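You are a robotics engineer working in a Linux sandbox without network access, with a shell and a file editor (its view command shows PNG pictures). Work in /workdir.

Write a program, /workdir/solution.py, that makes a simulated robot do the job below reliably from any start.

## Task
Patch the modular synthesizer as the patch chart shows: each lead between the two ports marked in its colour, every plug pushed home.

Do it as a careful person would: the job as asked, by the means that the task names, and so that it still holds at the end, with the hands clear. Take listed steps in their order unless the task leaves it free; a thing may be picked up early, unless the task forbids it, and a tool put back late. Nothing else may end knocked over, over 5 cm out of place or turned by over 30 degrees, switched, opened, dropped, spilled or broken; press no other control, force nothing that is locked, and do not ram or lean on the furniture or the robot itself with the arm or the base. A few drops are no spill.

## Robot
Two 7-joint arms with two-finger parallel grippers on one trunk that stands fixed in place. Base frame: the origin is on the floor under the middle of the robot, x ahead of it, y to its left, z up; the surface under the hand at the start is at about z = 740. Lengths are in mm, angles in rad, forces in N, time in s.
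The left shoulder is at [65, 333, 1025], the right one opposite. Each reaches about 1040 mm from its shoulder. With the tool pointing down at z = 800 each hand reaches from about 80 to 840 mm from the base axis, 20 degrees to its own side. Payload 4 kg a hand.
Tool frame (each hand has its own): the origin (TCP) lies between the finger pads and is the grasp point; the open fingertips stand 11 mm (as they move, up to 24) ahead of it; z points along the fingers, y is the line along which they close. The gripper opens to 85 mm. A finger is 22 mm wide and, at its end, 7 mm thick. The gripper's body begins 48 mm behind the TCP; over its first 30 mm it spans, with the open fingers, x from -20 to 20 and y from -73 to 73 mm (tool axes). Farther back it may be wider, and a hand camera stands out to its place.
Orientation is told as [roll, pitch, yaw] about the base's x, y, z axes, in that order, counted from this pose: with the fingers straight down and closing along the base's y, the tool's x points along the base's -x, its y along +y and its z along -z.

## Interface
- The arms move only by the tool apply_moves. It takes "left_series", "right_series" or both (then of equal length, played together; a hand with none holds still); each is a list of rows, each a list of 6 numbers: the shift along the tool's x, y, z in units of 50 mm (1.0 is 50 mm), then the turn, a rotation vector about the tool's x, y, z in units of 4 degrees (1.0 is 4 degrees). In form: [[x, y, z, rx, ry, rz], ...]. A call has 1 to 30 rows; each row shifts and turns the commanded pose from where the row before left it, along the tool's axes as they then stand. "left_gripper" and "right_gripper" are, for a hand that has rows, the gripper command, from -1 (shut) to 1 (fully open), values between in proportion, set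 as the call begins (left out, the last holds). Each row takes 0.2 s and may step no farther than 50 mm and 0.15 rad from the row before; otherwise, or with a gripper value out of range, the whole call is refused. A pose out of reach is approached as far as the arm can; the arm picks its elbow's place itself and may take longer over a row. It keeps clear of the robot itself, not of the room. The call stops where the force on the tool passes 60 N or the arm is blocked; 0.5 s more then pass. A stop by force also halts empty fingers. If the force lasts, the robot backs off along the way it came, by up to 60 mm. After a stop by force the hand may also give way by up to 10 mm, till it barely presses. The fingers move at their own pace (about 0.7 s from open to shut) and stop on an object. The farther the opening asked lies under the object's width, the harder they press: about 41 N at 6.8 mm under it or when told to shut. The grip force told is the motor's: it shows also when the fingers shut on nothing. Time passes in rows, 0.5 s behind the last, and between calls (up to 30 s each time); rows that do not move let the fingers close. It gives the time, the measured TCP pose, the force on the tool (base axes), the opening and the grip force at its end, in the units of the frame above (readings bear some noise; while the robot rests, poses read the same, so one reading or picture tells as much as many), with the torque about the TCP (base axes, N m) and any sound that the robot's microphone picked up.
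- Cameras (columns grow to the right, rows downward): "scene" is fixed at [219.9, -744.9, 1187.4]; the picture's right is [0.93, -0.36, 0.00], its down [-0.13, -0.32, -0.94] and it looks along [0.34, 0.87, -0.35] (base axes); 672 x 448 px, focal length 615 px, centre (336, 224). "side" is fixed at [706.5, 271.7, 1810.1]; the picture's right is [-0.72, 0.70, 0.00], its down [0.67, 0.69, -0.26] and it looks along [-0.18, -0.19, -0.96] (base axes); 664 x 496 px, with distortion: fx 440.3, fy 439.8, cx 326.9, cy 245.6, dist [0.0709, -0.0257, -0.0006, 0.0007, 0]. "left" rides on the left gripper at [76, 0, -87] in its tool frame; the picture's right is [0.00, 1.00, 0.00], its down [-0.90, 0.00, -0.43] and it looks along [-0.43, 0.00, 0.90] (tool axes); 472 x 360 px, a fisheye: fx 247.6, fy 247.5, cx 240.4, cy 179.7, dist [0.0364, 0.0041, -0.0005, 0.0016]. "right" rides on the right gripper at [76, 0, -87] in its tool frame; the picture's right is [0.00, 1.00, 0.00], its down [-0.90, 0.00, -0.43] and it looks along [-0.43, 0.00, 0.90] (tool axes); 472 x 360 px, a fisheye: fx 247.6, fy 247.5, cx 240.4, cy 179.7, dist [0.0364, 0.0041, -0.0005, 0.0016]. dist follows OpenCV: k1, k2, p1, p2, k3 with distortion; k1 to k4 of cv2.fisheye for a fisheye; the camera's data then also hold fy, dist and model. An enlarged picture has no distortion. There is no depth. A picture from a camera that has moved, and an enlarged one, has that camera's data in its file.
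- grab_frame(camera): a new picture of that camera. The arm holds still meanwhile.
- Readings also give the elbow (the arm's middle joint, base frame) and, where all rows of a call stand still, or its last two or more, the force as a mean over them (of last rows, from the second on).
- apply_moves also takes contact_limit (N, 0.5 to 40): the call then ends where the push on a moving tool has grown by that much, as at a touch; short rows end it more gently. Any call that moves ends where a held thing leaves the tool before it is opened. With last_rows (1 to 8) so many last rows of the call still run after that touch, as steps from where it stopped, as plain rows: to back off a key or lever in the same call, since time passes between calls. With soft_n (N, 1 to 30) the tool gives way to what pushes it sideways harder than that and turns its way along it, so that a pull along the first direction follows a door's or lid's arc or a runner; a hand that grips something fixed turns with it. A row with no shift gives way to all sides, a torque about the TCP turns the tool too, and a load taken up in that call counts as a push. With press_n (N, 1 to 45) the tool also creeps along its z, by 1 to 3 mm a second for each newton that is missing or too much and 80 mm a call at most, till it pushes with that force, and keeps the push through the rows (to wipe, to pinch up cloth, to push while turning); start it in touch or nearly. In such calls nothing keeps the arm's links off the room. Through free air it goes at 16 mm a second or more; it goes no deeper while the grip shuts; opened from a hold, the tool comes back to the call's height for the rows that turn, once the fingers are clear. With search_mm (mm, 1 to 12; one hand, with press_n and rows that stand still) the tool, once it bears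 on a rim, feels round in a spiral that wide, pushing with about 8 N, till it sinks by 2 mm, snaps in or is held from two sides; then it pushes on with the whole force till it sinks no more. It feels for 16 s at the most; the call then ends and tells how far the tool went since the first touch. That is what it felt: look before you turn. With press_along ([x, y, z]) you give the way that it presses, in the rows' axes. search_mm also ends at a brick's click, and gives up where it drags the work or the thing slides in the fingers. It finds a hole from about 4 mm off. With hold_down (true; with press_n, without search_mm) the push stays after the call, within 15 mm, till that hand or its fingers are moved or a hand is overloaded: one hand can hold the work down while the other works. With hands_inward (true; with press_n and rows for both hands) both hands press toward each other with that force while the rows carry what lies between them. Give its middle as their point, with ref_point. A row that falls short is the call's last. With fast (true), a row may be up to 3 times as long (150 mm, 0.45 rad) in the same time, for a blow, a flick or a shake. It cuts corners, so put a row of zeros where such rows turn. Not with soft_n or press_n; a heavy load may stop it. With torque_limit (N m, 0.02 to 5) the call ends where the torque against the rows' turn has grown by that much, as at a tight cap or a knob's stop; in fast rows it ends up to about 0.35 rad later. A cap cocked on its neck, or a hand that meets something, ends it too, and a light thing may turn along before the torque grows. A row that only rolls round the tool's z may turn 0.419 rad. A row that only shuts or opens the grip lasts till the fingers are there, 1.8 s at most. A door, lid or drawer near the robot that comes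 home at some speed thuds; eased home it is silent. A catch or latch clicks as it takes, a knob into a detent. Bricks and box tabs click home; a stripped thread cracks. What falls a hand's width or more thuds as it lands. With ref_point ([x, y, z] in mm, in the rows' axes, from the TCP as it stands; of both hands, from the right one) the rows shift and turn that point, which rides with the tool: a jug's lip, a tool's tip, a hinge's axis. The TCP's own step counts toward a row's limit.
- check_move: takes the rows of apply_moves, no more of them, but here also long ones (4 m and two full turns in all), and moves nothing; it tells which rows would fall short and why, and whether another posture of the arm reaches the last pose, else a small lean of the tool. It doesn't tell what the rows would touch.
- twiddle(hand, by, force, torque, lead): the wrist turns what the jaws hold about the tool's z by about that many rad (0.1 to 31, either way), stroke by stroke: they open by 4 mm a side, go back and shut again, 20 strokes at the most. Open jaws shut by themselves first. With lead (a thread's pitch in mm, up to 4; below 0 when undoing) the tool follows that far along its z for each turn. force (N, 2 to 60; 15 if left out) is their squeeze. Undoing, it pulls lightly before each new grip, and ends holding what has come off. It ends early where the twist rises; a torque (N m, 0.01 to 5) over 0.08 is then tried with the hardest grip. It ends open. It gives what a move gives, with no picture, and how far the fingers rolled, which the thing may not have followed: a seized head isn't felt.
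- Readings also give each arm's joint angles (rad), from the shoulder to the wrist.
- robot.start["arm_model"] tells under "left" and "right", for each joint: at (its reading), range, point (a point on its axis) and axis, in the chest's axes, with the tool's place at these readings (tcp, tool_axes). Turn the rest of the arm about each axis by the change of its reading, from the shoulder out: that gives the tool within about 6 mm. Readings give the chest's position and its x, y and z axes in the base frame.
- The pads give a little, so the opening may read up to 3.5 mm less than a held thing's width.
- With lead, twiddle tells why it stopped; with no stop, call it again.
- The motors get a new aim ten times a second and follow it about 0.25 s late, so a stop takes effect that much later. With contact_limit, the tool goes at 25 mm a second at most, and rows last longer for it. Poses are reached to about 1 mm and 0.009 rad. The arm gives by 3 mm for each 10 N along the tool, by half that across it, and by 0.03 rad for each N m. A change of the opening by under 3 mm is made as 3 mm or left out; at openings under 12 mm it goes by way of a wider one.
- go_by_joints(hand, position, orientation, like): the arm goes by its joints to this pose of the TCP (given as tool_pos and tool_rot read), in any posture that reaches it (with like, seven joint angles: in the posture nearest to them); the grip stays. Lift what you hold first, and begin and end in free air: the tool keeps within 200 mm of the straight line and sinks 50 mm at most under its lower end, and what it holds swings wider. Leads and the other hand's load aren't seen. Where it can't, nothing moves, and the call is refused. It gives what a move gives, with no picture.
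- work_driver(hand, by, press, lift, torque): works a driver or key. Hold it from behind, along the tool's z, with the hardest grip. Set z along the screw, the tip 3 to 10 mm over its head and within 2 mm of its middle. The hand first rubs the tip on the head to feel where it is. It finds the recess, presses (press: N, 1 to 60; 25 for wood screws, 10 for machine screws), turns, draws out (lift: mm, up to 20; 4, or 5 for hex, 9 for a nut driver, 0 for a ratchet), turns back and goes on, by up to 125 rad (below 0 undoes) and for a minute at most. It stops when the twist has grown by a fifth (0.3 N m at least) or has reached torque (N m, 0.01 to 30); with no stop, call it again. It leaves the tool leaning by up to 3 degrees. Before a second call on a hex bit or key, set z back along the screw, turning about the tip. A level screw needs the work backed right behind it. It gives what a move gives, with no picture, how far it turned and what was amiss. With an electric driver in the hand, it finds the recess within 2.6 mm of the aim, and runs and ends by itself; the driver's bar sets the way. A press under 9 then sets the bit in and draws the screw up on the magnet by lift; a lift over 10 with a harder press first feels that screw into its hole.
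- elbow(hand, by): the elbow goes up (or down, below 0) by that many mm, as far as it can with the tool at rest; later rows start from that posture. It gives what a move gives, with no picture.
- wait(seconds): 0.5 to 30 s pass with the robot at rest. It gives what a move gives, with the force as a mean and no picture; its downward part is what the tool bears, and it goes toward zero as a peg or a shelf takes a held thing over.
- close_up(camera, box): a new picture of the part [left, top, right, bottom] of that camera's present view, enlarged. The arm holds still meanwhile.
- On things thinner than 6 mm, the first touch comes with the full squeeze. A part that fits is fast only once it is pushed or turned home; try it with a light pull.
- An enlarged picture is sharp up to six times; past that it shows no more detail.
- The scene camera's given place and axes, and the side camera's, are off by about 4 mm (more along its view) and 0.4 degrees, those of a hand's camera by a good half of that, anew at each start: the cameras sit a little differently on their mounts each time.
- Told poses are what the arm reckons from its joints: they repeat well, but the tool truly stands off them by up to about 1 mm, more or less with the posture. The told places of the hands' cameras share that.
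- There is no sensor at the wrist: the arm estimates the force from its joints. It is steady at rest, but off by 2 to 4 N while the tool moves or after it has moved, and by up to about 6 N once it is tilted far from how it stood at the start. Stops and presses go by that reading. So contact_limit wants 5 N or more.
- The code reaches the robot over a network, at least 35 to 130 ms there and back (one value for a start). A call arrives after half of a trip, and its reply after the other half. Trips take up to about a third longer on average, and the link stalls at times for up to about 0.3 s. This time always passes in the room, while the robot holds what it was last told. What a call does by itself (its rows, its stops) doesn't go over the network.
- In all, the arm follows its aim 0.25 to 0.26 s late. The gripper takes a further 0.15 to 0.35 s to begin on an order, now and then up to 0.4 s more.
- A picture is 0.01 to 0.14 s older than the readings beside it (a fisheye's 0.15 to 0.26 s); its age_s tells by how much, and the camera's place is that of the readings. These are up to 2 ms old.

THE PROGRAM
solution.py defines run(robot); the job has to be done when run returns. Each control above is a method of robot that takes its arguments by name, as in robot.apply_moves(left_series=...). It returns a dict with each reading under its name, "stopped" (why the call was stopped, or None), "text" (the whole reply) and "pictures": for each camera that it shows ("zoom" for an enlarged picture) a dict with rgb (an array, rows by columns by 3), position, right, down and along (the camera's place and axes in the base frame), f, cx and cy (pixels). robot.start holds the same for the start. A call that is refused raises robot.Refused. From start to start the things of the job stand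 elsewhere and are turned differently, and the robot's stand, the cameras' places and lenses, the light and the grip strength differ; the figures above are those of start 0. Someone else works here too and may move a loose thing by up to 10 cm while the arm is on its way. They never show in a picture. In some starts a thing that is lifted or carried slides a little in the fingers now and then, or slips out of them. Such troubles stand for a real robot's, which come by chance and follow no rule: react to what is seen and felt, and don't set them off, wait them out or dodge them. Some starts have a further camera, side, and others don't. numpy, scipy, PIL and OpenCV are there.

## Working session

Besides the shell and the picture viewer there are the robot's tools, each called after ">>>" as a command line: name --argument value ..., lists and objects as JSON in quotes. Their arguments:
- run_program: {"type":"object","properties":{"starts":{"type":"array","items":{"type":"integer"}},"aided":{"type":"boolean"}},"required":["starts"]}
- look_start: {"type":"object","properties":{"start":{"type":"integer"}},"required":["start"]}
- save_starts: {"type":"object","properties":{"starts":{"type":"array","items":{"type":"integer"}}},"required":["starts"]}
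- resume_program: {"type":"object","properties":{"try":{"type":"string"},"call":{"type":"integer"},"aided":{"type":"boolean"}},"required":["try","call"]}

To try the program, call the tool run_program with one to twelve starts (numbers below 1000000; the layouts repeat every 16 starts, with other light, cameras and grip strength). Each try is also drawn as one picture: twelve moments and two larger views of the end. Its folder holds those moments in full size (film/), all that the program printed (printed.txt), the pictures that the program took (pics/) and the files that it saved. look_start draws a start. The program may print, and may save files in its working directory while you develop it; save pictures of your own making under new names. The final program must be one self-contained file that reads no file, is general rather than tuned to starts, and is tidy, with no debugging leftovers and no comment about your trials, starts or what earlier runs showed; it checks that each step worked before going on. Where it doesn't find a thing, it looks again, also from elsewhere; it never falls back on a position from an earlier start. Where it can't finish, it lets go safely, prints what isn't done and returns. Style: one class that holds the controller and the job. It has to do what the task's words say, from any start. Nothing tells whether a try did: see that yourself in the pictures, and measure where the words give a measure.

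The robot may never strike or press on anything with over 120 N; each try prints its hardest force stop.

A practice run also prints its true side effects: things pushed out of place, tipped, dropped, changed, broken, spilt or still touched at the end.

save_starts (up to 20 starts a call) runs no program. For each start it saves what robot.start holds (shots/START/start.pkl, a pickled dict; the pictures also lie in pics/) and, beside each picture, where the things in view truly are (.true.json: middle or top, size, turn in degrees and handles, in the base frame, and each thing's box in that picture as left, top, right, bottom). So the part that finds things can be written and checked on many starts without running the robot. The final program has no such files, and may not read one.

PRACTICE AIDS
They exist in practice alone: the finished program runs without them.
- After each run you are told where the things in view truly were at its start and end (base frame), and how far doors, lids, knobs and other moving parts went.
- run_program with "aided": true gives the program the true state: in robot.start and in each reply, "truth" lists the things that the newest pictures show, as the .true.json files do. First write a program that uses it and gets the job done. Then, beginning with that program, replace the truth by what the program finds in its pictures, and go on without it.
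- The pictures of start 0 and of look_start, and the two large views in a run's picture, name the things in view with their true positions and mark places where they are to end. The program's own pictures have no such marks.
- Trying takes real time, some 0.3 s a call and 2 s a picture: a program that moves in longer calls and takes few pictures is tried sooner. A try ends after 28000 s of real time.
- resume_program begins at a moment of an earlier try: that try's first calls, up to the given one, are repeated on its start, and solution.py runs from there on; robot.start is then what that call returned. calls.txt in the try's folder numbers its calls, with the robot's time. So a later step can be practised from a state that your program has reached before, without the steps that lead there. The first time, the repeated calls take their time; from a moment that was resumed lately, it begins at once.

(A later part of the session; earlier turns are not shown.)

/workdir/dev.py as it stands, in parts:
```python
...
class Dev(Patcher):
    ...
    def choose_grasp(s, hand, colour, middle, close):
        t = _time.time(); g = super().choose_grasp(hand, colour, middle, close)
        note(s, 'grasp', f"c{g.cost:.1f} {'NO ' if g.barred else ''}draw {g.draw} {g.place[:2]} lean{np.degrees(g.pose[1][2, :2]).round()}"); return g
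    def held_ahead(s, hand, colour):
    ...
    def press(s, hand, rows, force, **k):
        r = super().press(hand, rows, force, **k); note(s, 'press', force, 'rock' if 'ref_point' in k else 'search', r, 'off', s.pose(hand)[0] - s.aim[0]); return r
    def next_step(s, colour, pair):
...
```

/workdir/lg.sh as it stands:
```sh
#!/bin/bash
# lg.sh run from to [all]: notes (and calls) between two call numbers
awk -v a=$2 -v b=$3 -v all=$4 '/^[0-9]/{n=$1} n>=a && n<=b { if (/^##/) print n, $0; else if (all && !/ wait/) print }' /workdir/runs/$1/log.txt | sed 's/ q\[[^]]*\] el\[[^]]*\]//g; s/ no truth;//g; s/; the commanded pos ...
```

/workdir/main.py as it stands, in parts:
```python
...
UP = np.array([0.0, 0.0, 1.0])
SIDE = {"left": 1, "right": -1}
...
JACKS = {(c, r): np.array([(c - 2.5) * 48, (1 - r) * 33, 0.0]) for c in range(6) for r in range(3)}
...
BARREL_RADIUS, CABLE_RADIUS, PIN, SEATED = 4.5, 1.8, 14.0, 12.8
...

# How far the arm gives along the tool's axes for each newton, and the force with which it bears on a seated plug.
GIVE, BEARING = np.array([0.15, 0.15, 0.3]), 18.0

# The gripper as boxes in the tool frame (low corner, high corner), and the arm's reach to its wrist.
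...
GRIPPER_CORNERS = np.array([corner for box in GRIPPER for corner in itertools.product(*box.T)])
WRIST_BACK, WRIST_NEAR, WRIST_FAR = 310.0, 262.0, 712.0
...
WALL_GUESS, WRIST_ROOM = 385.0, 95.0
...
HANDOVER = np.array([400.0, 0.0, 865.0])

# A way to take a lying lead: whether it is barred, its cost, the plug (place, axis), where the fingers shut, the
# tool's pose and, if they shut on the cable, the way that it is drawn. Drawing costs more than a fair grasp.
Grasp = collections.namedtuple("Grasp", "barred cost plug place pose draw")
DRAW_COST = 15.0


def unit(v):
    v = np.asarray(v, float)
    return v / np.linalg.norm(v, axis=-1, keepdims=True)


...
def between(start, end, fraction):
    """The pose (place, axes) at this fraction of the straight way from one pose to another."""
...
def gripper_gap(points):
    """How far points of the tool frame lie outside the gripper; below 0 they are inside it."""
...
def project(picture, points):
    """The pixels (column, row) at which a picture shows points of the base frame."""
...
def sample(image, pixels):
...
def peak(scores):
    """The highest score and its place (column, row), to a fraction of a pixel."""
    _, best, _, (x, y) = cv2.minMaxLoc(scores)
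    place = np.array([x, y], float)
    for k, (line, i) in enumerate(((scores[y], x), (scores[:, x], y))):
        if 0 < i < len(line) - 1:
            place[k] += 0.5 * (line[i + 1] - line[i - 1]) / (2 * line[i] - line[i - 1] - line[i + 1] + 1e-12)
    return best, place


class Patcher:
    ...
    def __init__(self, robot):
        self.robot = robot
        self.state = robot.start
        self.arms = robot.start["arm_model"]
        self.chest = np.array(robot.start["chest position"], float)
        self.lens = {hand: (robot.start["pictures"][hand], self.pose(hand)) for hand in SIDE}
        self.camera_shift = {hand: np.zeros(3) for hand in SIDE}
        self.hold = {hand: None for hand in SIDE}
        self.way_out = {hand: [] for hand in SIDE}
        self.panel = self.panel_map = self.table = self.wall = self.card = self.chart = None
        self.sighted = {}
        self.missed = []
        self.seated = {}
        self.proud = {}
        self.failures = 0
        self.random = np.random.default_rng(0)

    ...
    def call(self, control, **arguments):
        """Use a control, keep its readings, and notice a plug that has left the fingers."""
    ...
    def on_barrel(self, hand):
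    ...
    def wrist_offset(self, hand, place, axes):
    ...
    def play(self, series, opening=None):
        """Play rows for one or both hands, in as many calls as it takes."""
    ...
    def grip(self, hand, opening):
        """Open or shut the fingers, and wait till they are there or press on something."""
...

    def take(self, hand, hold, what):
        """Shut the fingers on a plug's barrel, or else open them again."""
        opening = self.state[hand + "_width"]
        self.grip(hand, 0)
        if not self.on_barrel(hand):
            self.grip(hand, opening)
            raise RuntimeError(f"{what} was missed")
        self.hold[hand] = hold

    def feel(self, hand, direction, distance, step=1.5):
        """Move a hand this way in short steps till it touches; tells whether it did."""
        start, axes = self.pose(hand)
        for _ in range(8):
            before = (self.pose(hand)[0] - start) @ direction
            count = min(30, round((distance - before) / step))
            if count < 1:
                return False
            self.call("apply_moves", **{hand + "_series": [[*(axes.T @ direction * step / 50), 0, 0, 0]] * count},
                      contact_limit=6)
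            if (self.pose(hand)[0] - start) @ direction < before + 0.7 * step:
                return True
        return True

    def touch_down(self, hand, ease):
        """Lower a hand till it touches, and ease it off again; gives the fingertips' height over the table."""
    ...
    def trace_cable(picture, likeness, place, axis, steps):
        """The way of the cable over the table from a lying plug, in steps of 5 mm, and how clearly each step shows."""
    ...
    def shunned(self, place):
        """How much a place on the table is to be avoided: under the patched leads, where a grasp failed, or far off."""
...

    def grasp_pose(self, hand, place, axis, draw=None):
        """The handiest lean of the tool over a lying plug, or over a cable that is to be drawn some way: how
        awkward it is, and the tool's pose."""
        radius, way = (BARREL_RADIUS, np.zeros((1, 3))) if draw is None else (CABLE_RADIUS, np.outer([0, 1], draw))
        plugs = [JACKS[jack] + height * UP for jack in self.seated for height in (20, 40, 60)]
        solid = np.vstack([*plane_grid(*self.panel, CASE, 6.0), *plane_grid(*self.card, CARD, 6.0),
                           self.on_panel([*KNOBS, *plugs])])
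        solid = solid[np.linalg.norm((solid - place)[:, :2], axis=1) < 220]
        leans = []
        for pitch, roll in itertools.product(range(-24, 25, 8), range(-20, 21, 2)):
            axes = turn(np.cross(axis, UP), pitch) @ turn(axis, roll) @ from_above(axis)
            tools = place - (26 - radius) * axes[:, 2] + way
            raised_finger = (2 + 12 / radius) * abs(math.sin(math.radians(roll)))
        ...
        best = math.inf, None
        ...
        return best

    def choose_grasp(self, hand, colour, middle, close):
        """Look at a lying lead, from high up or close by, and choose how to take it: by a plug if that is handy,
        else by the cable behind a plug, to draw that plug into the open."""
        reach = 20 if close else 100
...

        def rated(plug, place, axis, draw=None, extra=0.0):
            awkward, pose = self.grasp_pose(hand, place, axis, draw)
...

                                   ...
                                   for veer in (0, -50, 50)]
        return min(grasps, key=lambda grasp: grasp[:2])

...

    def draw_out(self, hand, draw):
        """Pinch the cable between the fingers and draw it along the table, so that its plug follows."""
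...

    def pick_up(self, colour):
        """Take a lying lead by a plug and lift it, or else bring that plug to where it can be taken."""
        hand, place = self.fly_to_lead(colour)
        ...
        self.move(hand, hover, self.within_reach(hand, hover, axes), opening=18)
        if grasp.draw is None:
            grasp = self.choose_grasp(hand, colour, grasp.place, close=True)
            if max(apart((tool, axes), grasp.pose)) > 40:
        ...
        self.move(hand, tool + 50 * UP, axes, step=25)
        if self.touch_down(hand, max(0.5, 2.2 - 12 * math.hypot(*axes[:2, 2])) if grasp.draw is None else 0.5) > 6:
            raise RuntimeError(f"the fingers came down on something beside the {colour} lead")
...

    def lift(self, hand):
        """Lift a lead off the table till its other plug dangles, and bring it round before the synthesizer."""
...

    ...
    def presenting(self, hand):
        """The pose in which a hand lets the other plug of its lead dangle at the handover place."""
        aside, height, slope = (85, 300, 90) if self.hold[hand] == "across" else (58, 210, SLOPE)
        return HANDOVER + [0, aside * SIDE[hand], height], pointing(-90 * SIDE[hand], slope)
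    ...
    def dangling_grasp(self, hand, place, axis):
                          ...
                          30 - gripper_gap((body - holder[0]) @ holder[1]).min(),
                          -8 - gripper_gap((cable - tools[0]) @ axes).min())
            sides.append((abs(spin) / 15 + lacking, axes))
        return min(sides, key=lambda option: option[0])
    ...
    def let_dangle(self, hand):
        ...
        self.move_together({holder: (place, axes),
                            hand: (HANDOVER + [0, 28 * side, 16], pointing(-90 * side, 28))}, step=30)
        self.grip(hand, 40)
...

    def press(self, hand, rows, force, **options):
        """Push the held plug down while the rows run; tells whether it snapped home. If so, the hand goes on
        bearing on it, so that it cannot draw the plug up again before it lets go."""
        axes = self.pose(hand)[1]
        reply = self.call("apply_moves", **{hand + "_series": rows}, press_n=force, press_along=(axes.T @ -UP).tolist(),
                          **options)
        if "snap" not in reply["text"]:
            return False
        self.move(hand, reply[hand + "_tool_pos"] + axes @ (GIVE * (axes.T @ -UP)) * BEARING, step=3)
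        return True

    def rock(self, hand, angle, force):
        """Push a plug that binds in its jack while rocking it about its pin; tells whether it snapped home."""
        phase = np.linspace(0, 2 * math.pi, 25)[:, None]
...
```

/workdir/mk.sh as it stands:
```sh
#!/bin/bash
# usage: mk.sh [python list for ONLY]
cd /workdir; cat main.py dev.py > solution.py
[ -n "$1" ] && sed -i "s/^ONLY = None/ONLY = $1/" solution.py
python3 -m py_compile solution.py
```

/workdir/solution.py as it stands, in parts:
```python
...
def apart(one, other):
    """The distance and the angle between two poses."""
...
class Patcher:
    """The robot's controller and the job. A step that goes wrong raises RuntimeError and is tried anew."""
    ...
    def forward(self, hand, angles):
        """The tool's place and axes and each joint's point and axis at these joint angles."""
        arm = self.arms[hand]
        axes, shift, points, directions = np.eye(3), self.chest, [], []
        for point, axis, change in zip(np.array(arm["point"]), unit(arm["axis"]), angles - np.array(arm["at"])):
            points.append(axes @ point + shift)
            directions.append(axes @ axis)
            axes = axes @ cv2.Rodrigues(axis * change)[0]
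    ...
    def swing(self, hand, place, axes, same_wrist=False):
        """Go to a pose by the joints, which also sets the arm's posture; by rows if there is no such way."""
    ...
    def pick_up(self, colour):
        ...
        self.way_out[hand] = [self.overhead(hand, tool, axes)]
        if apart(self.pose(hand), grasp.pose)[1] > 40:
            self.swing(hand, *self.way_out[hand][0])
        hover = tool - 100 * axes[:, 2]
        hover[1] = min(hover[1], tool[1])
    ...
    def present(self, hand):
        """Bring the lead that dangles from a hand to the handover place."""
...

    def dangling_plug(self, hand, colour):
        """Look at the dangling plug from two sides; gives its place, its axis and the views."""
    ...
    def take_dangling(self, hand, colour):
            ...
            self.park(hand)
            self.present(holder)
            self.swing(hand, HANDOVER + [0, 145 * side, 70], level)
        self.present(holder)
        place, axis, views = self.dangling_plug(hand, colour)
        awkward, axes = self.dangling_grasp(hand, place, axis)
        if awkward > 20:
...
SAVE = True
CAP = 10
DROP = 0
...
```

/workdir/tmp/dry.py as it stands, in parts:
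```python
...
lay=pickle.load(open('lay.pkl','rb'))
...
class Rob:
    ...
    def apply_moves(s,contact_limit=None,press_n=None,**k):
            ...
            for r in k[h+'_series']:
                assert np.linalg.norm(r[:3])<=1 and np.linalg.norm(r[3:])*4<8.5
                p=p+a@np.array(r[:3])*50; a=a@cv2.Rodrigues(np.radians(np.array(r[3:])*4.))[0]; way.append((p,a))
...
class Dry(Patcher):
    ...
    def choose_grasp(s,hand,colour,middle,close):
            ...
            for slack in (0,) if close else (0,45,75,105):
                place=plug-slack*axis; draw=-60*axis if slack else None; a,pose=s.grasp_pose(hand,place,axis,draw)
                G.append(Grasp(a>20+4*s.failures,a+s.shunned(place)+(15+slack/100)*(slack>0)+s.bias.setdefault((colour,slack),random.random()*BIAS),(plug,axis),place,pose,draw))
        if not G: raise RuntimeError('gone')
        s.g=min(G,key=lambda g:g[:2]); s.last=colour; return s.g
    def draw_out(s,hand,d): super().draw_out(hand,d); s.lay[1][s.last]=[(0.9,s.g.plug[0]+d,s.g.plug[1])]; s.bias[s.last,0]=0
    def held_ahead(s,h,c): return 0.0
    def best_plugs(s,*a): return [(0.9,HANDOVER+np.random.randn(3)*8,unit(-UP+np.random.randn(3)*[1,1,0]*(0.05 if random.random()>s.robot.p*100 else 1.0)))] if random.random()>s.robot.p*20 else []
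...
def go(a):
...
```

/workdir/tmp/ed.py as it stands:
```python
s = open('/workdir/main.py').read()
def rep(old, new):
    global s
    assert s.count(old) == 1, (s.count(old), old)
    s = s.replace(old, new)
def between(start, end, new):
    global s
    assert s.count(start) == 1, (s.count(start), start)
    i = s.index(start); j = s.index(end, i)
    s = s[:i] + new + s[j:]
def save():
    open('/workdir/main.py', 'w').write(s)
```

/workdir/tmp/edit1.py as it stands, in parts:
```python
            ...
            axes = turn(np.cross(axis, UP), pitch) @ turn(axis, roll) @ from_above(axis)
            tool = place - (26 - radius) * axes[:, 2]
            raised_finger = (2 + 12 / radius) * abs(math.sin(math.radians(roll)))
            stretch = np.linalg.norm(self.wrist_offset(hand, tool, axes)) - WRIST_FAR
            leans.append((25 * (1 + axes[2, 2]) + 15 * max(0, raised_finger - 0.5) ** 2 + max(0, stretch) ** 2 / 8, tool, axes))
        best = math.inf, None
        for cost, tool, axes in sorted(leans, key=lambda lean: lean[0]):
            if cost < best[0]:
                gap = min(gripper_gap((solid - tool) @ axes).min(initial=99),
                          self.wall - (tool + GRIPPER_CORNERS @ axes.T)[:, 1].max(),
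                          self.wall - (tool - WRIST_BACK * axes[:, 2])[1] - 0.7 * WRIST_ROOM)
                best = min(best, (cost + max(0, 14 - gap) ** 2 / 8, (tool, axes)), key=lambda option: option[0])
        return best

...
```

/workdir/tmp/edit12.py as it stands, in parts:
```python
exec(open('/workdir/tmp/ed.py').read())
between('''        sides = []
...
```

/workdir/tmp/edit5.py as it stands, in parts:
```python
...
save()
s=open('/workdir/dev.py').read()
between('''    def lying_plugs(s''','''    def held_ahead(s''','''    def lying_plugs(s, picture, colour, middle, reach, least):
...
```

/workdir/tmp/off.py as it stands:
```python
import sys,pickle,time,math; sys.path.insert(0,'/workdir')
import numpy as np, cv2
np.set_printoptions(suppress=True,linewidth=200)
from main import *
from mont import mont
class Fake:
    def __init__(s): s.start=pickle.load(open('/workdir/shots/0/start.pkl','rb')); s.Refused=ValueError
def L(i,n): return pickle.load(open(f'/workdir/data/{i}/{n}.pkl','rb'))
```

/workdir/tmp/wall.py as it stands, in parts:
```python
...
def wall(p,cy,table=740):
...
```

```bash
cd /workdir/tmp && cp ../main.py main_035.py && cat > edit13.py <<'E'
exec(open('/workdir/tmp/ed.py').read())
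rep('''# How far the arm gives along the tool's axes for each newton, and the force with which it bears on a seated plug.
GIVE, BEARING = np.array([0.15, 0.15, 0.3]), 18.0
''', '''# How far the arm gives along the tool's axes for each newton on a plug that it holds.
GIVE = np.array([0.7, 0.7, 0.3])
''')
between('''# A way to take a lying lead:''', '''def unit(v):''', '''# A way to take a lying lead: whether it is barred, its cost, the plug (place, axis), where the fingers shut, the
# tool's pose, and how far behind the plug that is. A grasp on the cable costs more than a fair one on the plug.
Grasp = collections.namedtuple("Grasp", "barred cost plug place pose behind")
CABLE_COST = 12.0


''')
rep('''        self.way_out = {hand: [] for hand in SIDE}
''', '''        self.behind = {hand: 0.0 for hand in SIDE}
        self.way_out = {hand: [] for hand in SIDE}
''')
between('''    def take(self, hand, hold, what):''', '''    def feel(self''', '''    def take(self, hand, hold, what, behind=0.0):
        """Shut the fingers on a plug's barrel, or on the cable this far behind it, or else open them again."""
        opening = self.state[hand + "_width"]
        self.grip(hand, 0)
        if not (1.5 < self.state[hand + "_width"] < 4.5 if behind else self.on_barrel(hand)):
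            self.grip(hand, opening)
            raise RuntimeError(f"{what} was missed")
        self.hold[hand], self.behind[hand] = hold, behind

''')
between('''    def grasp_pose(self, hand''', '''        plugs = [JACKS[jack] + height''', '''    def grasp_pose(self, hand, place, axis, radius=BARREL_RADIUS):
        """The handiest lean of the tool over a lying plug or cable: how awkward it is, and the tool's pose."""
''')
between('''            tools = place - (26 - radius)''', '''        return best

''', '''            tool = place - (26 - radius) * axes[:, 2]
            raised_finger = (2 + 12 / radius) * abs(math.sin(math.radians(roll)))
            reach = np.linalg.norm(self.wrist_offset(hand, tool, axes))
            stretch = max(0, reach - WRIST_FAR, WRIST_NEAR - reach)
            leans.append((25 * (1 + axes[2, 2]) + 15 * max(0, raised_finger - 0.5) ** 2 + stretch ** 2 / 8, tool, axes))
        best = math.inf, None
        for cost, tool, axes in sorted(leans, key=lambda lean: lean[0]):
            if cost < best[0]:
                leftmost = max((GRIPPER_CORNERS @ axes[1]).max(), 0.7 * WRIST_ROOM - WRIST_BACK * axes[1, 2])
                gap = min(gripper_gap((solid - tool) @ axes).min(initial=99), self.wall - tool[1] - leftmost)
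                best = min(best, (cost + max(0, 14 - gap) ** 2 / 8, (tool, axes)), key=lambda option: option[0])
''')
rep('''        else by the cable behind a plug, to draw that plug into the open."""''', '''        else by the cable behind a plug."""''')
between('''        def rated(plug, place, axis''', '''        return min(grasps, key''', '''        def rated(plug, place, axis, behind=0.0):
            awkward, pose = self.grasp_pose(hand, place, axis, CABLE_RADIUS if behind else BARREL_RADIUS)
            pixels = project(picture, place + along[..., None] * axis + beside[..., None] * np.cross(axis, UP))
            clutter = np.maximum(sample(others, pixels), sample(likeness[colour], pixels) * (abs(beside) > 6)).mean()
            cost = awkward + self.shunned(place) + min(25, 400 * clutter ** 2) + 20 * max(0, 0.6 - plug[0])
            cost += CABLE_COST + behind / 30 if behind else 0
            return Grasp(awkward > 20 + 4 * self.failures, cost, plug[1:], place, pose, behind)

        grasps = [rated(plug, *plug[1:]) for plug in plugs]
        if not close and min(grasp.cost for grasp in grasps) > CABLE_COST:
            for plug in plugs:
                way, scores = self.trace_cable(picture, likeness[colour], *plug[1:], 19)
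                for k in range(3, 16, 2):
                    if scores[k - 2:k + 3].min() > 0.45 and scores[:k].mean() > 0.35:
                        place = way[k - 1:k + 2].mean(0) + (CABLE_RADIUS - BARREL_RADIUS) * UP
                        grasps.append(rated(plug, place, unit(way[k - 3] - way[k + 3]), 30.0 + 5 * k))
''')
between('''    def draw_out(self''', '''    def pick_up(self''', '')
rep('''"""Take a lying lead by a plug and lift it, or else bring that plug to where it can be taken."""''', '''"""Take a lying lead at or near a plug and lift it, or else bring it away from the wall."""''')
rep('''        if grasp.draw is None:
            grasp = self.choose_grasp''', '''        if not grasp.behind:
            grasp = self.choose_grasp''')
between('''        if self.touch_down(hand, max(0.5''', '''    def lift(self''', '''        if self.touch_down(hand, 0.5 if grasp.behind else max(0.5, 2.2 - 12 * math.hypot(*axes[:2, 2]))) > 6:
            raise RuntimeError(f"the fingers came down on something beside the {colour} lead")
        self.take(hand, "across", f"the {colour} lead on the table", grasp.behind)
        self.missed.clear()
        self.lift(hand)

''')
rep("(85, 300, 90) if self.hold[hand]", "(85, 300 - 0.85 * self.behind[hand], 90) if self.hold[hand]")
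rep("hand: (HANDOVER + [0, 28 * side, 16], pointing", "hand: (HANDOVER + [0, 28 * side, 16 + self.behind[hand]], pointing")
rep("-8 - gripper_gap((cable", "12 - gripper_gap((cable")
rep("sides.append((abs(spin) / 15 + lacking, axes))", "sides.append((abs(spin - (0, 0, 45, -45)[self.failures % 4]) / 15 + lacking, axes))")
between('''    def press(self, hand, rows''', '''    def rock(self''', '''    def press(self, hand, rows, force, **options):
        """Push the held plug down while the rows run; tells whether it snapped home. The arm may draw it up a
        little as it lets off, so the hand then pushes once more, and goes on bearing on it till it lets go."""
        down = self.pose(hand)[1].T @ -UP
        reply = self.call("apply_moves", **{hand + "_series": rows}, press_n=force, press_along=down.tolist(), **options)
        if "snap" not in reply["text"]:
            return False
        for bearing in (22, 10):
            shift = GIVE * down * (bearing - self.state[hand + "_wrist_force"][2])
            self.play({hand: [[*(shift / 200), 0, 0, 0]] * 4})
        return True

''')
save()
d=open('/workdir/dev.py').read()
d=d.replace("draw {g.draw} ","behind {g.behind} ")
d=d.replace("""        r = super().press(hand, rows, force, **k); note""","""        r = super().press(hand, rows, force, **k); note""")
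open('/workdir/dev.py','w').write(d)
d=open('dry.py').read()
d=d.replace("draw=-60*axis if slack else None; a,pose=s.grasp_pose(hand,place,axis,draw)","a,pose=s.grasp_pose(hand,place,axis,1.8 if slack else 4.5)").replace("(15+slack/100)","(12+slack/30)").replace("place,pose,draw))","place,pose,slack))")
d=d.replace("    def draw_out(s,hand,d): super().draw_out(hand,d); s.lay[1][s.last]=[(0.9,s.g.plug[0]+d,s.g.plug[1])]; s.bias[s.last,0]=0\n","    def take(s,hand,hold,what,behind=0.0): s.robot.thick=2.8 if behind else 8.8; super().take(hand,hold,what,behind)\n")
open('dry.py','w').write(d)
E
python3 edit13.py && grep -n "draw" ../main.py; BIAS=40 python3 dry.py 0.0 6 10 9 0 13 4 | cut -c1-200
```

```text
579:        """Every framed drawing of the panel in a picture: its corners and a straightened view."""
1179:        """Push the held plug down while the rows run; tells whether it snapped home. The arm may draw it up a
L6 calls 482 t 1086 seated 14 troubles 1 hold {'left': None, 'right': None}
L10 calls 494 t 1111 seated 14 troubles 1 hold {'left': None, 'right': None}
L9 calls 491 t 1092 seated 14 troubles 1 hold {'left': None, 'right': None}
L0 calls 480 t 1115 seated 14 troubles 1 hold {'left': None, 'right': None}
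L13 calls 488 t 1093 seated 14 troubles 1 hold {'left': None, 'right': None}
L4 calls 480 t 1085 seated 14 troubles 1 hold {'left': None, 'right': None}
('big j6', 'swing<unfold') [(28, 13), (28, 10), (28, 9)]
('big j7', 'swing<fly_to_lead<pick_up') [(38, 10), (35, 4), (35, 0)]
('big j7', 'swing<present<take_dangling') [(44, 10), (41, 13), (40, 4)]
('big j7', 'swing<unfold') [(37, 13), (37, 10), (37, 9)]
('dev', 'swing<unfold') [(377, 13), (377, 10), (377, 9)]
('leftrows', 'play<let_dangle') [(10, 13), (10, 10), (10, 9)]
('leftrows', 'play<move<lift<pick_up') [(59, 10), (59, 9)]
('leftrows', 'play<move<pick_up') [(59, 10), (59, 9)]
('limit j4', 'swing<glide<line_up<plug_in') [(-3, 0)]
('plugs', 'swing<glide<line_up<plug_in') [(13, 13), (13, 10), (13, 9)]
('plugs', 'swing<glide<plug_in') [(13, 13), (13, 10), (13, 9)]
('unreach', 'swing<move<lift<pick_up') [(25, 10)]
('unreach', 'swing<move<pick_up') [(25, 10)]
```

```bash
cd /workdir/tmp && python3 - <<'E'
from off import *
P=Patcher(Fake())
for h in SIDE:
    t,a,p,d=P.forward(h,np.array(P.arms[h]['at'])); print(d[6]@a[:,2],P.arms[h]['range'][6])
E
cat > edit14.py <<'E'
exec(open('/workdir/tmp/ed.py').read())
rep('''        if apart(self.pose(hand), grasp.pose)[1] > 40:
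            self.swing(hand, *self.way_out[hand][0])
''', '''        if apart(self.pose(hand), self.way_out[hand][0])[1] > 10:
            self.swing(hand, *self.way_out[hand][0])
''')
rep('''    def dangling_plug(self, hand, colour):''', '''    def shake_off(self, hand):
        """Roll a hand far to either side, so that a lead that hangs over its gripper slides off."""
        for limit in self.arms[hand]["range"][6]:
            roll = np.clip(math.degrees(0.95 * limit - self.state[hand + "_joint angles"][6]), -165, 165)
            rolls = np.r_[np.ones(11), np.zeros(7), -np.ones(11)] * roll / 11 / 4
            self.play({hand: np.pad(rolls[:, None], ((0, 0), (5, 0))).tolist()})
        self.call("wait", seconds=2.0)

    def dangling_plug(self, hand, colour):''')
rep('''        self.present(holder)
        place, axis, views = self.dangling_plug(hand, colour)
''', '''        self.present(holder)
        if self.failures > 1 and self.hold[holder] != "across":
            self.shake_off(holder)
        place, axis, views = self.dangling_plug(hand, colour)
''')
save()
E
python3 edit14.py; cd ..; ./mk.sh; sed -i 's/^CABLE_COST = 12.0/CABLE_COST = -30.0/; s/^CAP = 10/CAP = 20/' solution.py; sed -i 's|cost += CABLE_COST + behind / 30 if behind else 0|cost += CABLE_COST + 4 * self.random.random() if behind else 0|' solution.py; grep -n "CABLE_COST" solution.py
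```

```text
1.0000194048117268 [-3.05433, 3.05433]
-1.0000008499996387 [-3.05433, 3.05433]
61:CABLE_COST = -30.0
907:            cost += CABLE_COST + 4 * self.random.random() if behind else 0
911:        if not close and min(grasp.cost for grasp in grasps) > CABLE_COST:
```

```bash
cd /workdir/tmp && cat > edit15.py <<'E'
exec(open('/workdir/tmp/ed.py').read())
between('''        for limit in self.arms[hand]["range"][6]:''', '''            self.play({hand: np.pad(rolls''', '''        arm = self.arms[hand]
        for limit in arm["range"][6]:
            roll = np.clip(math.degrees(0.95 * limit - self.state[hand + "_joint angles"][6]), -165, 165)
            rolls = np.repeat([1, 0, -1], [11, 7, 11]) * roll / 11 / 4 * np.dot(arm["axis"][6], arm["tool_axes"][2])
''')
save()
d=open('dry.py').read().replace("np.linalg.norm(r[3:])*4<8.5","(np.linalg.norm(r[3:])*4<8.5 or not np.any(r[:5]) and abs(r[5])*4<24)"); open('dry.py','w').write(d)
E
python3 edit15.py; python3 dry.py 0.004 0 9 13 5 | cut -c1-150 | head -4; cd ..; ./mk.sh; sed -i 's/^CABLE_COST = 12.0/CABLE_COST = -30.0/; s/^CAP = 10/CAP = 20/' solution.py; sed -i 's|cost += CABLE_COST + behind / 30 if behind else 0|cost += CABLE_COST + 4 * self.random.random() if behind else 0|' solution.py
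```

```text
L0 calls 551 t 1302 seated 14 troubles 6 hold {'left': None, 'right': None}
L9 calls 535 t 1212 seated 14 troubles 4 hold {'left': None, 'right': None}
L13 calls 619 t 1417 seated 14 troubles 6 hold {'left': None, 'right': None}
L5 calls 574 t 1287 seated 14 troubles 7 hold {'left': None, 'right': None}
```

>>> run_program --starts '[4006,4015,4013,4004]'

```text
start 4006: the program ran to its end; ended at 1390 s after 580 calls; force stops 0; side effects: ls nut0 tipped; ls nut2 was pushed out of place; ls nut0 was pushed out of place; ls nut3 was pushed out of place; ms orange b does not stay where it was left; pressed on wallx+ with the arm or base; picture: runs/037_start4006/film.png
truly, at the start (base frame, mm): red lead middle [518.0, 298.0, 742.0]; red plug middle [501.0, 204.0, 744.0], turned 38.0 degrees; red plug middle [541.0, 205.0, 744.0], turned 146.0 degrees; yellow lead middle [555.0, -198.0, 742.0]; yellow plug middle [561.0, -102.0, 744.0], turned 142.0 degrees; yellow plug middle [600.0, -113.0, 744.0], turned 16.0 degrees; blue lead middle [646.0, 425.0, 742.0]; blue plug middle [614.0, 334.0, 744.0], turned 29.0 degrees; blue plug middle [654.0, 329.0, 744.0], turned 137.0 degrees; green lead middle [527.0, -108.0, 742.0]; green plug middle [520.0, -12.0, 744.0], turned 154.0 degrees; green plug middle [560.0, -17.0, 744.0], turned 27.0 degrees; orange lead middle [755.0, 304.0, 742.0]; orange plug middle [776.0, 226.0, 744.0], turned 25.0 degrees; orange plug middle [816.0, 229.0, 744.0], turned 159.0 degrees; purple lead middle [814.0, -223.0, 742.0]
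truly, at the end (base frame, mm): red lead middle [566.0, 158.0, 771.0]; red plug middle [677.0, 104.0, 794.0], turned 1.0 degrees; red plug middle [440.0, 92.0, 745.0], turned -56.0 degrees; yellow lead middle [686.0, 183.0, 884.0]; yellow plug middle [648.0, 224.0, 801.0], turned -99.0 degrees; blue lead middle [694.0, 132.0, 880.0]; blue plug middle [649.0, 176.0, 801.0], turned -120.0 degrees; blue plug middle [684.0, 80.0, 800.0], turned 103.0 degrees; green lead middle [810.0, -55.0, 744.0]; green plug middle [839.0, -149.0, 745.0], turned 149.0 degrees; green plug middle [721.0, -94.0, 745.0], turned 113.0 degrees; orange lead middle [592.0, -500.0, 745.0]; orange plug middle [606.0, -353.0, 746.0], turned 12.0 degrees; orange plug middle [574.0, -647.0, 745.0], turned -146.0 degrees; purple lead middle [677.0, 34.0, 882.0]; purple plug middle [653.0, -16.0, 801.0], turned -48.0 degrees
 plug was seen dangling.
Trouble: no red plug was seen dangling.
Trouble: a move was stopped: stopped in row 10 (left hand): the arm was blocked (upper arm on something outside); the commanded pose is now the measured one.
Trouble: the red lead is no longer where it was.
Trouble: the red lead was not found on the table.
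Trouble: the red lead was not found on the table.
Trouble: the red lead was not found on the table.
Trouble: the red lead was not found on the table.
Trouble: the red lead was not found on the table.
Trouble: a move was stopped: stopped in row 1 (left hand): the arm was blocked (upper arm on something outside); the commanded pose is now the measured one.
Trouble: a move was stopped: stopped in row 4 (left hand): the arm was blocked (upper arm on something outside); the commanded pose is now the measured one.
Trouble: a move was stopped: stopped in row 2 (left hand): the arm was blocked (upper arm on something outside); the commanded pose is now the measured one.
Trouble: a move was stopped: stopped in row 18 (left hand): the arm was blocked (upper arm on something outside); the commanded pose is now the measured one.
Trouble: a move was stopped: stopped in row 4 (left hand): the arm was blocked (upper arm on something outside); the commanded pose is now the measured one.
Trouble: a move was stopped: stopped in row 3 (left hand): the arm was blocked (upper arm on something outside); the commanded pose is now the measured one.
Trouble: a move was stopped: stopped in row 2 (left hand): the arm was blocked (upper arm on something outside); the commanded pose is now the measured one.
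Trouble: a move was stopped: stopped in row 2 (left hand): the arm was blocked (upper arm on something outside); the commanded pose is now the measured one.
Trouble: the green lead on the table was missed.
Traceback (most recent call last):
  File "solution.py", line 1479, in run
    try: P.work()
         ~~~~~~^^
  File "solution.py", line 1369, in work
    self.patch(colour, self.chart[colour])
    ~~~~~~~~~~^^^^^^^^^^^^^^^^^^^^^^^^^^^^
  File "solution.py", line 1349, in patch
    self.failures = 0 if self.attempt(self.next_step, colour, pair) else self.failures + 1
                         ~~~~~~~~~~~~^^^^^^^^^^^^^^^^^^^^^^^^^^^^^^
  File "solution.py", line 1475, in attempt
    if s.troubles > CAP: raise SystemError('too many troubles')
                         ^^^^^^^^^^^^^^^^^^^^^^^^^^^^^^^^^^^^^^
SystemError: too many troubles
seated 6 sim 1389.7 real 1462

start 4015: the program ran to its end; ended at 1428 s after 726 calls; force stops 0; side effects: none; picture: runs/037_start4015/film.png
truly, at the start (base frame, mm): red lead middle [515.0, 419.0, 742.0]; red plug middle [480.0, 330.0, 744.0], turned 27.0 degrees; red plug middle [520.0, 324.0, 744.0], turned 135.0 degrees; yellow lead middle [528.0, -241.0, 742.0]; yellow plug middle [503.0, -149.0, 744.0], turned 158.0 degrees; yellow plug middle [543.0, -147.0, 744.0], turned 29.0 degrees; blue lead middle [590.0, 436.0, 742.0]; blue plug middle [575.0, 343.0, 744.0], turned 27.0 degrees; blue plug middle [615.0, 344.0, 744.0], turned 148.0 degrees; green lead middle [633.0, -235.0, 742.0]; green plug middle [594.0, -148.0, 744.0], turned 167.0 degrees; green plug middle [633.0, -140.0, 744.0], turned 38.0 degrees; orange lead middle [669.0, 444.0, 742.0]; orange plug middle [655.0, 353.0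, 744.0], turned 15.0 degrees; orange plug middle [695.0, 352.0, 744.0], turned 140.0 degrees; purple lead middle [694.0, -251.0, 742.0]
truly, at the end (base frame, mm): red lead middle [642.0, 194.0, 872.0]; red plug middle [602.0, 214.0, 801.0], turned -115.0 degrees; red plug middle [609.0, 167.0, 801.0], turned 119.0 degrees; yellow lead middle [625.0, 181.0, 871.0]; yellow plug middle [569.0, 209.0, 801.0], turned -91.0 degrees; yellow plug middle [617.0, 119.0, 801.0], turned 97.0 degrees; blue lead middle [632.0, 128.0, 872.0]; blue plug middle [577.0, 162.0, 800.0], turned -144.0 degrees; blue plug middle [624.0, 72.0, 801.0], turned 158.0 degrees; green lead middle [613.0, 76.0, 882.0]; green plug middle [584.0, 114.0, 801.0], turned -148.0 degrees; green plug middle [599.0, 19.0, 801.0], turned 118.0 degrees; orange lead middle [606.0, 71.0, 869.0]; orange plug middle [559.0, 62.0, 801.0], turned -43.0 degrees; orange plug middle [632.0, 25.0, 801.0], turned 167.0 degrees; purple lead middle [637.0, 34.0, 834.0]
Trouble: the blue lead is no longer where it was.
Trouble: the blue lead lay out of the fingers' reach.
Trouble: the blue lead lay out of the fingers' reach.
Trouble: the lead slipped out of the left hand.
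Trouble: the plug slid in the left hand.
Trouble: the black lead is no longer where it was.
All leads are patched.
seated 14 sim 1428.4 real 1392

start 4013: the program ran to its end; ended at 2152 s after 920 calls; force stops 0; side effects: none; picture: runs/037_start4013/film.png
truly, at the start (base frame, mm): red lead middle [479.0, 356.0, 742.0]; red plug middle [476.0, 260.0, 744.0], turned 47.0 degrees; red plug middle [516.0, 267.0, 744.0], turned 154.0 degrees; yellow lead middle [551.0, -147.0, 742.0]; yellow plug middle [576.0, -55.0, 744.0], turned 128.0 degrees; yellow plug middle [612.0, -73.0, 744.0], turned -1.0 degrees; blue lead middle [653.0, 469.0, 742.0]; blue plug middle [618.0, 380.0, 744.0], turned 8.0 degrees; blue plug middle [657.0, 373.0, 744.0], turned 144.0 degrees; green lead middle [680.0, -196.0, 742.0]; green plug middle [661.0, -103.0, 744.0], turned 154.0 degrees; green plug middle [701.0, -103.0, 744.0], turned 26.0 degrees; orange lead middle [715.0, 495.0, 743.0]; orange plug middle [690.0, 408.0, 744.0], turned 14.0 degrees; orange plug middle [730.0, 404.0, 744.0], turned 147.0 degrees; purple lead middle [740.0, -177.0, 742.0]
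truly, at the end (base frame, mm): red lead middle [743.0, 247.0, 871.0]; red plug middle [705.0, 264.0, 800.0], turned -114.0 degrees; red plug middle [711.0, 217.0, 801.0], turned 122.0 degrees; yellow lead middle [724.0, 226.0, 876.0]; yellow plug middle [717.0, 169.0, 800.0], turned -56.0 degrees; yellow plug middle [672.0, 260.0, 800.0], turned 77.0 degrees; blue lead middle [729.0, 174.0, 878.0]; blue plug middle [678.0, 213.0, 801.0], turned -116.0 degrees; blue plug middle [723.0, 122.0, 801.0], turned 111.0 degrees; green lead middle [662.0, -375.0, 747.0]; green plug middle [572.0, -333.0, 747.0], turned -177.0 degrees; green plug middle [709.0, -287.0, 748.0], turned 173.0 degrees; orange lead middle [706.0, 110.0, 881.0]; orange plug middle [729.0, 74.0, 800.0], turned 14.0 degrees; orange plug middle [658.0, 113.0, 800.0], turned 96.0 degrees; purple lead middle [1011.0, -244.0, 743.0]
Trouble: the yellow plug does not hang still.
Trouble: the lead slipped out of the right hand.
Trouble: the right arm found no way.
Trouble: the right arm found no way.
Trouble: the right arm found no way.
Trouble: the right arm found no way.
Trouble: the right arm found no way.
Trouble: the green lead is no longer where it was.
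Trouble: the fingers came down on something beside the green lead.
Trouble: the green lead was not found on the table.
Trouble: the green lead was not found on the table.
Trouble: the green lead was not found on the table.
Trouble: the green lead was not found on the table.
Trouble: the black lead is no longer where it was.
Trouble: the lead slipped out of the left hand.
Trouble: the right arm found no way.
Trouble: the right arm found no way.
Trouble: the right arm found no way.
Trouble: the right arm found no way.
Trouble: the right arm found no way.
Trouble: the right arm found no way.
Traceback (most recent call last):
  File "solution.py", line 1479, in run
    try: P.work()
         ~~~~~~^^
  File "solution.py", line 1369, in work
    self.patch(colour, self.chart[colour])
    ~~~~~~~~~~^^^^^^^^^^^^^^^^^^^^^^^^^^^^
  File "solution.py", line 1350, in patch
    if not any(self.attempt(self.let_go, colour, pair) for _ in range(2)):
           ~~~^^^^^^^^^^^^^^^^^^^^^^^^^^^^^^^^^^^^^^^^^^^^^^^^^^^^^^^^^^^
  File "solution.py", line 1350, in <genexpr>
    if not any(self.attempt(self.let_go, colour, pair) for _ in range(2)):
               ~~~~~~~~~~~~^^^^^^^^^^^^^^^^^^^^^^^^^^^
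  File "solution.py", line 1475, in attempt
    if s.troubles > CAP: raise SystemError('too many troubles')
                         ^^^^^^^^^^^^^^^^^^^^^^^^^^^^^^^^^^^^^^
SystemError: too many troubles
seated 10 sim 2151.7 real 1675

start 4004: the program ran to its end; ended at 1291 s after 654 calls; force stops 0; side effects: none; picture: runs/037_start4004/film.png
truly, at the start (base frame, mm): red lead middle [403.0, 320.0, 742.0]; red plug middle [429.0, 228.0, 744.0], turned 64.0 degrees; red plug middle [464.0, 247.0, 744.0], turned 172.0 degrees; yellow lead middle [516.0, -164.0, 742.0]; yellow plug middle [442.0, -103.0, 744.0], turned -167.0 degrees; yellow plug middle [473.0, -78.0, 744.0], turned 74.0 degrees; blue lead middle [583.0, 441.0, 742.0]; blue plug middle [557.0, 350.0, 744.0], turned 26.0 degrees; blue plug middle [597.0, 350.0, 744.0], turned 163.0 degrees; green lead middle [560.0, -77.0, 745.0]; green plug middle [495.0, -10.0, 744.0], turned -151.0 degrees; green plug middle [528.0, 13.0, 744.0], turned -146.0 degrees; orange lead middle [662.0, 439.0, 742.0]; orange plug middle [635.0, 349.0, 744.0], turned 15.0 degrees; orange plug middle [675.0, 346.0, 744.0], turned 156.0 degrees; purple lead middle [590.0, -212.0, 742.0]
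truly, at the end (base frame, mm): red lead middle [725.0, 200.0, 863.0]; red plug middle [687.0, 210.0, 801.0], turned -68.0 degrees; red plug middle [686.0, 162.0, 801.0], turned 106.0 degrees; yellow lead middle [699.0, 160.0, 881.0]; yellow plug middle [654.0, 211.0, 802.0], turned -92.0 degrees; yellow plug middle [686.0, 114.0, 801.0], turned 112.0 degrees; blue lead middle [694.0, 111.0, 880.0]; blue plug middle [653.0, 163.0, 801.0], turned -158.0 degrees; blue plug middle [685.0, 66.0, 801.0], turned 116.0 degrees; green lead middle [670.0, 67.0, 885.0]; green plug middle [651.0, 19.0, 801.0], turned -88.0 degrees; green plug middle [653.0, 115.0, 801.0], turned 74.0 degrees; orange lead middle [662.0, 64.0, 882.0]; orange plug middle [684.0, 18.0, 801.0], turned -64.0 degrees; orange plug middle [619.0, 67.0, 801.0], turned 103.0 degrees; purple lead middle [688.0, 26.0, 830.0]
Trouble: the lead slipped out of the left hand.
Trouble: the left arm was stopped: stopped (left hand): the held thing left the tool; the commanded pose is now the measured one.
Trouble: the lead slipped out of the right hand.
Trouble: the right arm was stopped: stopped (right hand): the held thing left the tool; the commanded pose is now the measured one.
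Trouble: the dangling blue plug was missed.
Trouble: the dangling blue plug was missed.
All leads are patched.
seated 14 sim 1291.0 real 1269
```

```bash
cd /workdir; cat > tmp/cb.py <<'E'
import re,glob,sys
for f in sorted(glob.glob('/workdir/runs/037*/log.txt')):
    L=open(f).read().split('\n'); print(f)
    for i,l in enumerate(L):
        if l.startswith('## grasp') and 'behind 0.0' not in l and 'NO' not in l:
            out=[]
            for x in L[i+1:i+70]:
                if x.startswith('## grasp') or "'upright', 'upright'" in x: break
                if x.startswith('## touch'): out.append('T'+x[9:])
                elif x.startswith('## dangling'): out.append(re.sub(' +',' ',x[12:x.index(']',45)+1]))
                elif x.startswith('## TROUBLE'): out.append('!'+x[11:40]); break
                elif not x.startswith('##'):
                    w=[float(v) for v in re.findall(r' w([\d.]+)',x) if float(v)<5]
                    if w and (not out or out[-1]!=str(w[0])): out.append(str(w[0]))
            print('  ',L[i-2].split()[0] if not L[i-2].startswith('#') else '',re.sub(' +',' ',l[9:70]),' '.join(out))
E
python3 tmp/cb.py | cut -c1-260
```

```text
/workdir/runs/037_start4004/log.txt
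   37 c-29.3 behind 95.0 [379.6 312.2] lean[0. 0.] T-0.2 2.7 2.4 1.5 [396.5 61.3 857.5] lean [0.8 3.1] 1.2 0.9 !the lead slipped out of the l
   126 c-29.5 behind 95.0 [ 534.3 -154.1] lean[0. 0.] T0.1 2.7 2.4 2.1 1.2 [400.2 -61.9 856. ] lean [-1.4 -3.4] 0.9 !the lead slipped out of the r
   214 c-27.7 behind 45.0 [553.9 396.5] lean[8. 0.] T-0.2 2.4 [396.7 52.6 844.8] lean [ 1.1 -2.2] 0.0 !the dangling blue plug was mi
   323 c-29.4 behind 105.0 [ 609.1 -229.1] lean[0. 0.] T-0.2 2.7 2.4 [401.1 -70.7 847.5] lean [-1. -3.6] 2.7 [398.8 -3.1 872.8] lean [-2.3 4.9]
   404 c-26.9 behind 45.0 [707.5 401.2] lean[16. 0.] T-0.3 2.4 [403.9 53.6 838.6] lean [-0.9 1.1] 2.4 [393.2 -8.4 872.5] lean [-0.9 -1.1]
   482 c-27.8 behind 105.0 [536. -73.4] lean[ 0. -2.] T-0.2 2.4 1.5 1.2 [401.8 -69.3 850.1] lean [ 0.6 -4.6] 1.2 [399.7 -2.5 871.1] lean [ 0.8 -2.3]
   564 c-28.9 behind 55.0 [744.2 351.2] lean[0. 0.] T-0.2 2.7 [398. 47.2 852.5] lean [ 1.2 -5.6] 2.7 [410.5 -10.6 869. ] lean [-0.2 -1.9]
/workdir/runs/037_start4006/log.txt
   36 c-29.3 behind 105.0 [539.1 313.1] lean[0. 0.] T-1.0 2.8 1.2 [402.1 65.8 855.4] lean [-0.9 3.6] 1.2 0.9 !the lead slipped out of the l
   257 c-29.3 behind 105.0 [ 573.5 -215.8] lean[0. 0.] T-0.5 2.8 [403.6 -66.3 855.2] lean [-1.7 -3.5] 2.8 [398.1 0.7 872.1] lean [-1.5 2.8]
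   338 c-27.5 behind 55.0 [620.7 391.5] lean[8. 0.] T-1.3 2.8 [396.8 60.4 835.4] lean [1.6 3.2] 2.8 [414.1 -9.3 868.2] lean [-1.2 -6.3]
   419 c-27.7 behind 45.0 [ 777. -188.] lean[ 0. -4.] T-0.7 2.8 [401.1 -48.1 846.4] lean [ 2. -3.3] 2.8 [413.6 4.5 869.4] lean [-1.8 3.5]
   496 c-22.5 behind 105.0 [725.9 311.3] lean[-23. -4.] T-1.7 1.9 [397.1 67.9 870. ] lean [ 3.4 26.7] 1.6 1.2 [404.4 4.1 863.7] lean [ 3.3 17. ] !a move was stopped: stopped i
   570 c-28.9 behind 85.0 [ 550.4 -101.9] lean[0. 0.] T-0.5 0.0 !the green lead on the table w
/workdir/runs/037_start4013/log.txt
   37 c-29.2 behind 75.0 [460.2 333.4] lean[0. 0.] T-0.2 3.0 [395.2 54.9 848.1] lean [0.8 3.7] 3.0 [402.4 4.4 876. ] lean [ 5. -10.9]
   120 c-29.0 behind 65.0 [ 546. -112.5] lean[0. 0.] T0.7 3.0 [402.1 -51.3 852. ] lean [1. 8.1] !the yellow plug does not hang
   214 c-28.8 behind 55.0 [625.7 434.5] lean[ 8. -0.] T-0.2 3.0 [397.9 60.1 834.8] lean [1.7 3.2] 3.0 [412.7 -9.8 869.5] lean [-1.4 -5.9]
   299 c-28.9 behind 95.0 [ 761.4 -184.7] lean[ 0. -2.] T0.5 3.0 2.2 0.0 !the lead slipped out of the r
   423 c-27.0 behind 45.0 [789.1 420.3] lean[0. 4.] T-0.2 3.0 0.0 [405.2 46.4 852.4] lean [ 2.2 -19.7] 3.0 [380.9 -12.3 876.6] lean [-3. -2.3]
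   561 c-4.2 behind 55.0 [ 632.7 -297.2] lean[0. 0.] T11.3 !the fingers came down on some
   696 c-29.2 behind 55.0 [ 405.2 -107.1] lean[0. 0.] T0.5 2.2 0.0 [399.4 -43.8 851.2] lean [ 4.3 -0.8] 2.2 [415.3 5.8 865.8] lean [-1.9 4.1]
/workdir/runs/037_start4015/log.txt
   37 c-29.2 behind 65.0 [489.9 396.8] lean[ 8. -0.] T0.3 2.7 [395.2 71.3 828.4] lean [0.7 3.9] 2.4 [404.2 -13.5 869. ] lean [ 1.8 -10.6]
   120 c-29.0 behind 65.0 [ 544.4 -212. ] lean[0. 0.] T-0.1 3.3 2.7 3.3 [406.4 -68.5 837.7] lean [-0.1 -4.2] 2.7 3.3 [394.9 8.2 870.7] lean [-6.7 14. ]
   265 c-28.0 behind 75.0 [456.3 377.1] lean[0. 0.] 0.0 T0.1 2.7 2.1 1.5 0.0 !the lead slipped out of the l
   287 c-29.7 behind 55.0 [296.2 75. ] lean[ 0. -0.] T-0.2 2.1 0.0 [393. -45.8 865.7] lean [-1.8 -2.7] 2.1 [402.9 3.8 867.2] lean [10.4 9.4]
   366 c-29.2 behind 55.0 [ 675.6 -210. ] lean[0. 0.] T-0.4 2.7 [396.5 -57.1 841. ] lean [ 1.1 -4.9] 2.7 [408.6 7.4 871.4] lean [-0.3 6.1]
   446 c-29.0 behind 45.0 [640.1 382.1] lean[0. 0.] T0.1 2.7 [393.9 46.9 851.7] lean [-2.8 -2.4] 2.7 [379. -6.6 873.1] lean [7.4 6.5] !the plug slid in the left han
   544 c-29.1 behind 85.0 [ 649.4 -223.4] lean[ 0. -0.] T-0.0 2.7 2.4 2.7 2.4 [400.4 -51.6 858.6] lean [-0.1 7.7] 2.4 [387. 2. 873.1] lean [-3.9 6.6]
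   628 c-13.9 behind 45.0 [640. 438.7] lean[23. -7.] T-0.2 2.4 2.1 [403.3 77.9 816. ] lean [3.4 0.3] 2.1 2.4 [430.6 -19.1 869.6] lean [-0.3 1.1]
```

```bash
cd /workdir; W=200 ./lg.sh 037_start4004 172 186 all | grep -v "go_by" | cut -c1-170; ./lg.sh 037_start4004 630 660 | grep "(0, 1)"; for r in runs/037*; do echo $r $(grep "## press" $r/log.txt | sed 's/.*off \[//; s/\]//' | awk '{printf "%s ", $3}'); done; grep -B2 "## press" runs/037_start4004/log.txt | grep -o "F\[[^]]*\]" | tr '\n' ' '
```

```text
176 close_up 'left'
176 register left (0, 1) 2.1 [654.  211.9 789.6] [-0.1 -0.2]
177 azimuth -10
178 t369 apply |l n4 [641.5 214.5 859.8] w8.7 F[-0.  0. -1.] 
179 close_up 'left'
179 ahead yellow -2.5
180 t370 apply |l n3 [645.3 213.7 841.4] w8.7 F[0. 1. 0.] 
181 t381 apply |l n5 [644.9 212.4 826. ] w8.7 F[-0.  1.  0.] the left tool went since the first touch: [-0.5, -1.4, -5.4] / stopped in row 5 (left hand): it sank and bear
182 press 30 search False off [ 3.6 -1.8  6.6]
183 t389 apply |l n29 [644.5 212.5 824.3] w8.7 F[-9.  1. 22.] 
183 press 22 rock False off [ 3.2 -1.7  4.9]
184 t396 apply |l n29 [644.7 212.5 811.9] w8.7 F[-11.   3.  27.] heard: snap
185 t397 apply |l n5 [644.8 212.5 811.9] w8.7 F[-12.   3.  23.] 
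186 t399 apply |l n5 [645.2 212.4 812.1] w8.7 F[-11.   3.  12.] 
186 press 30 rock True off [ 3.9 -1.8 -7.3]
642 standing (0, 1) yellow 0.59 1.0 1.0
645 standing (0, 1) yellow 0.66 1.5 1.0
650 standing (0, 1) yellow 0.7 1.5 1.0
652 standing (0, 1) yellow 0.66 5.0 1.0
runs/037_start4004 -0.4 -1.7 6.6 4.9 -7.3 -0.5 -0.8 -2.8 -2. -1.2 -0.2 -1.8 -0.7 -0.1 -1.2 -1.3
runs/037_start4006 -2.1 -1. -3.2 -2.7 -2.5 -2.6
runs/037_start4013 -0.8 -3.3 -1.6 -1.7 -1.6 -2.9 -0.6 -1.5 -1.9 -1.2
runs/037_start4015 -2.2 -2.3 -2.9 -1.1 -2.8 -3. -2.9 -0.6 -8.1 -0.4 -1.2 -0.6 -6.1 3.1 -3.7
F[-5.  1. 16.] F[-3.  1. 12.] F[-1. -1. 13.] F[-3. -1. 13.] F[-0.  1.  0.] F[-9.  1. 22.] F[-12.   3.  23.] F[-11.   3.  12.] F[-2. -1. 12.] F[-2. -1. 12.] F[-3.  2. 18.] F[-2.  1. 13.] F[-2. -1. 13.] F[-3. -1. 13.] F[-2.  3. 17.] F[-2.  2. 12.] F[-4.  1. 15.] F[-3.  1. 13.] F[-3.  1. 18.] F[-3.  1. 12.] F[-2. -0. 14.] F[-1.  0. 11.] F[-2.  3. 16.] F[-2.  3. 13.] F[-3. -1. 14.] F[-3. -2. 12.] F[-1.  2. 17.] F[-1.  1. 13.] F[-6.  0. 14.] F[-5.  1. 12.] 
```

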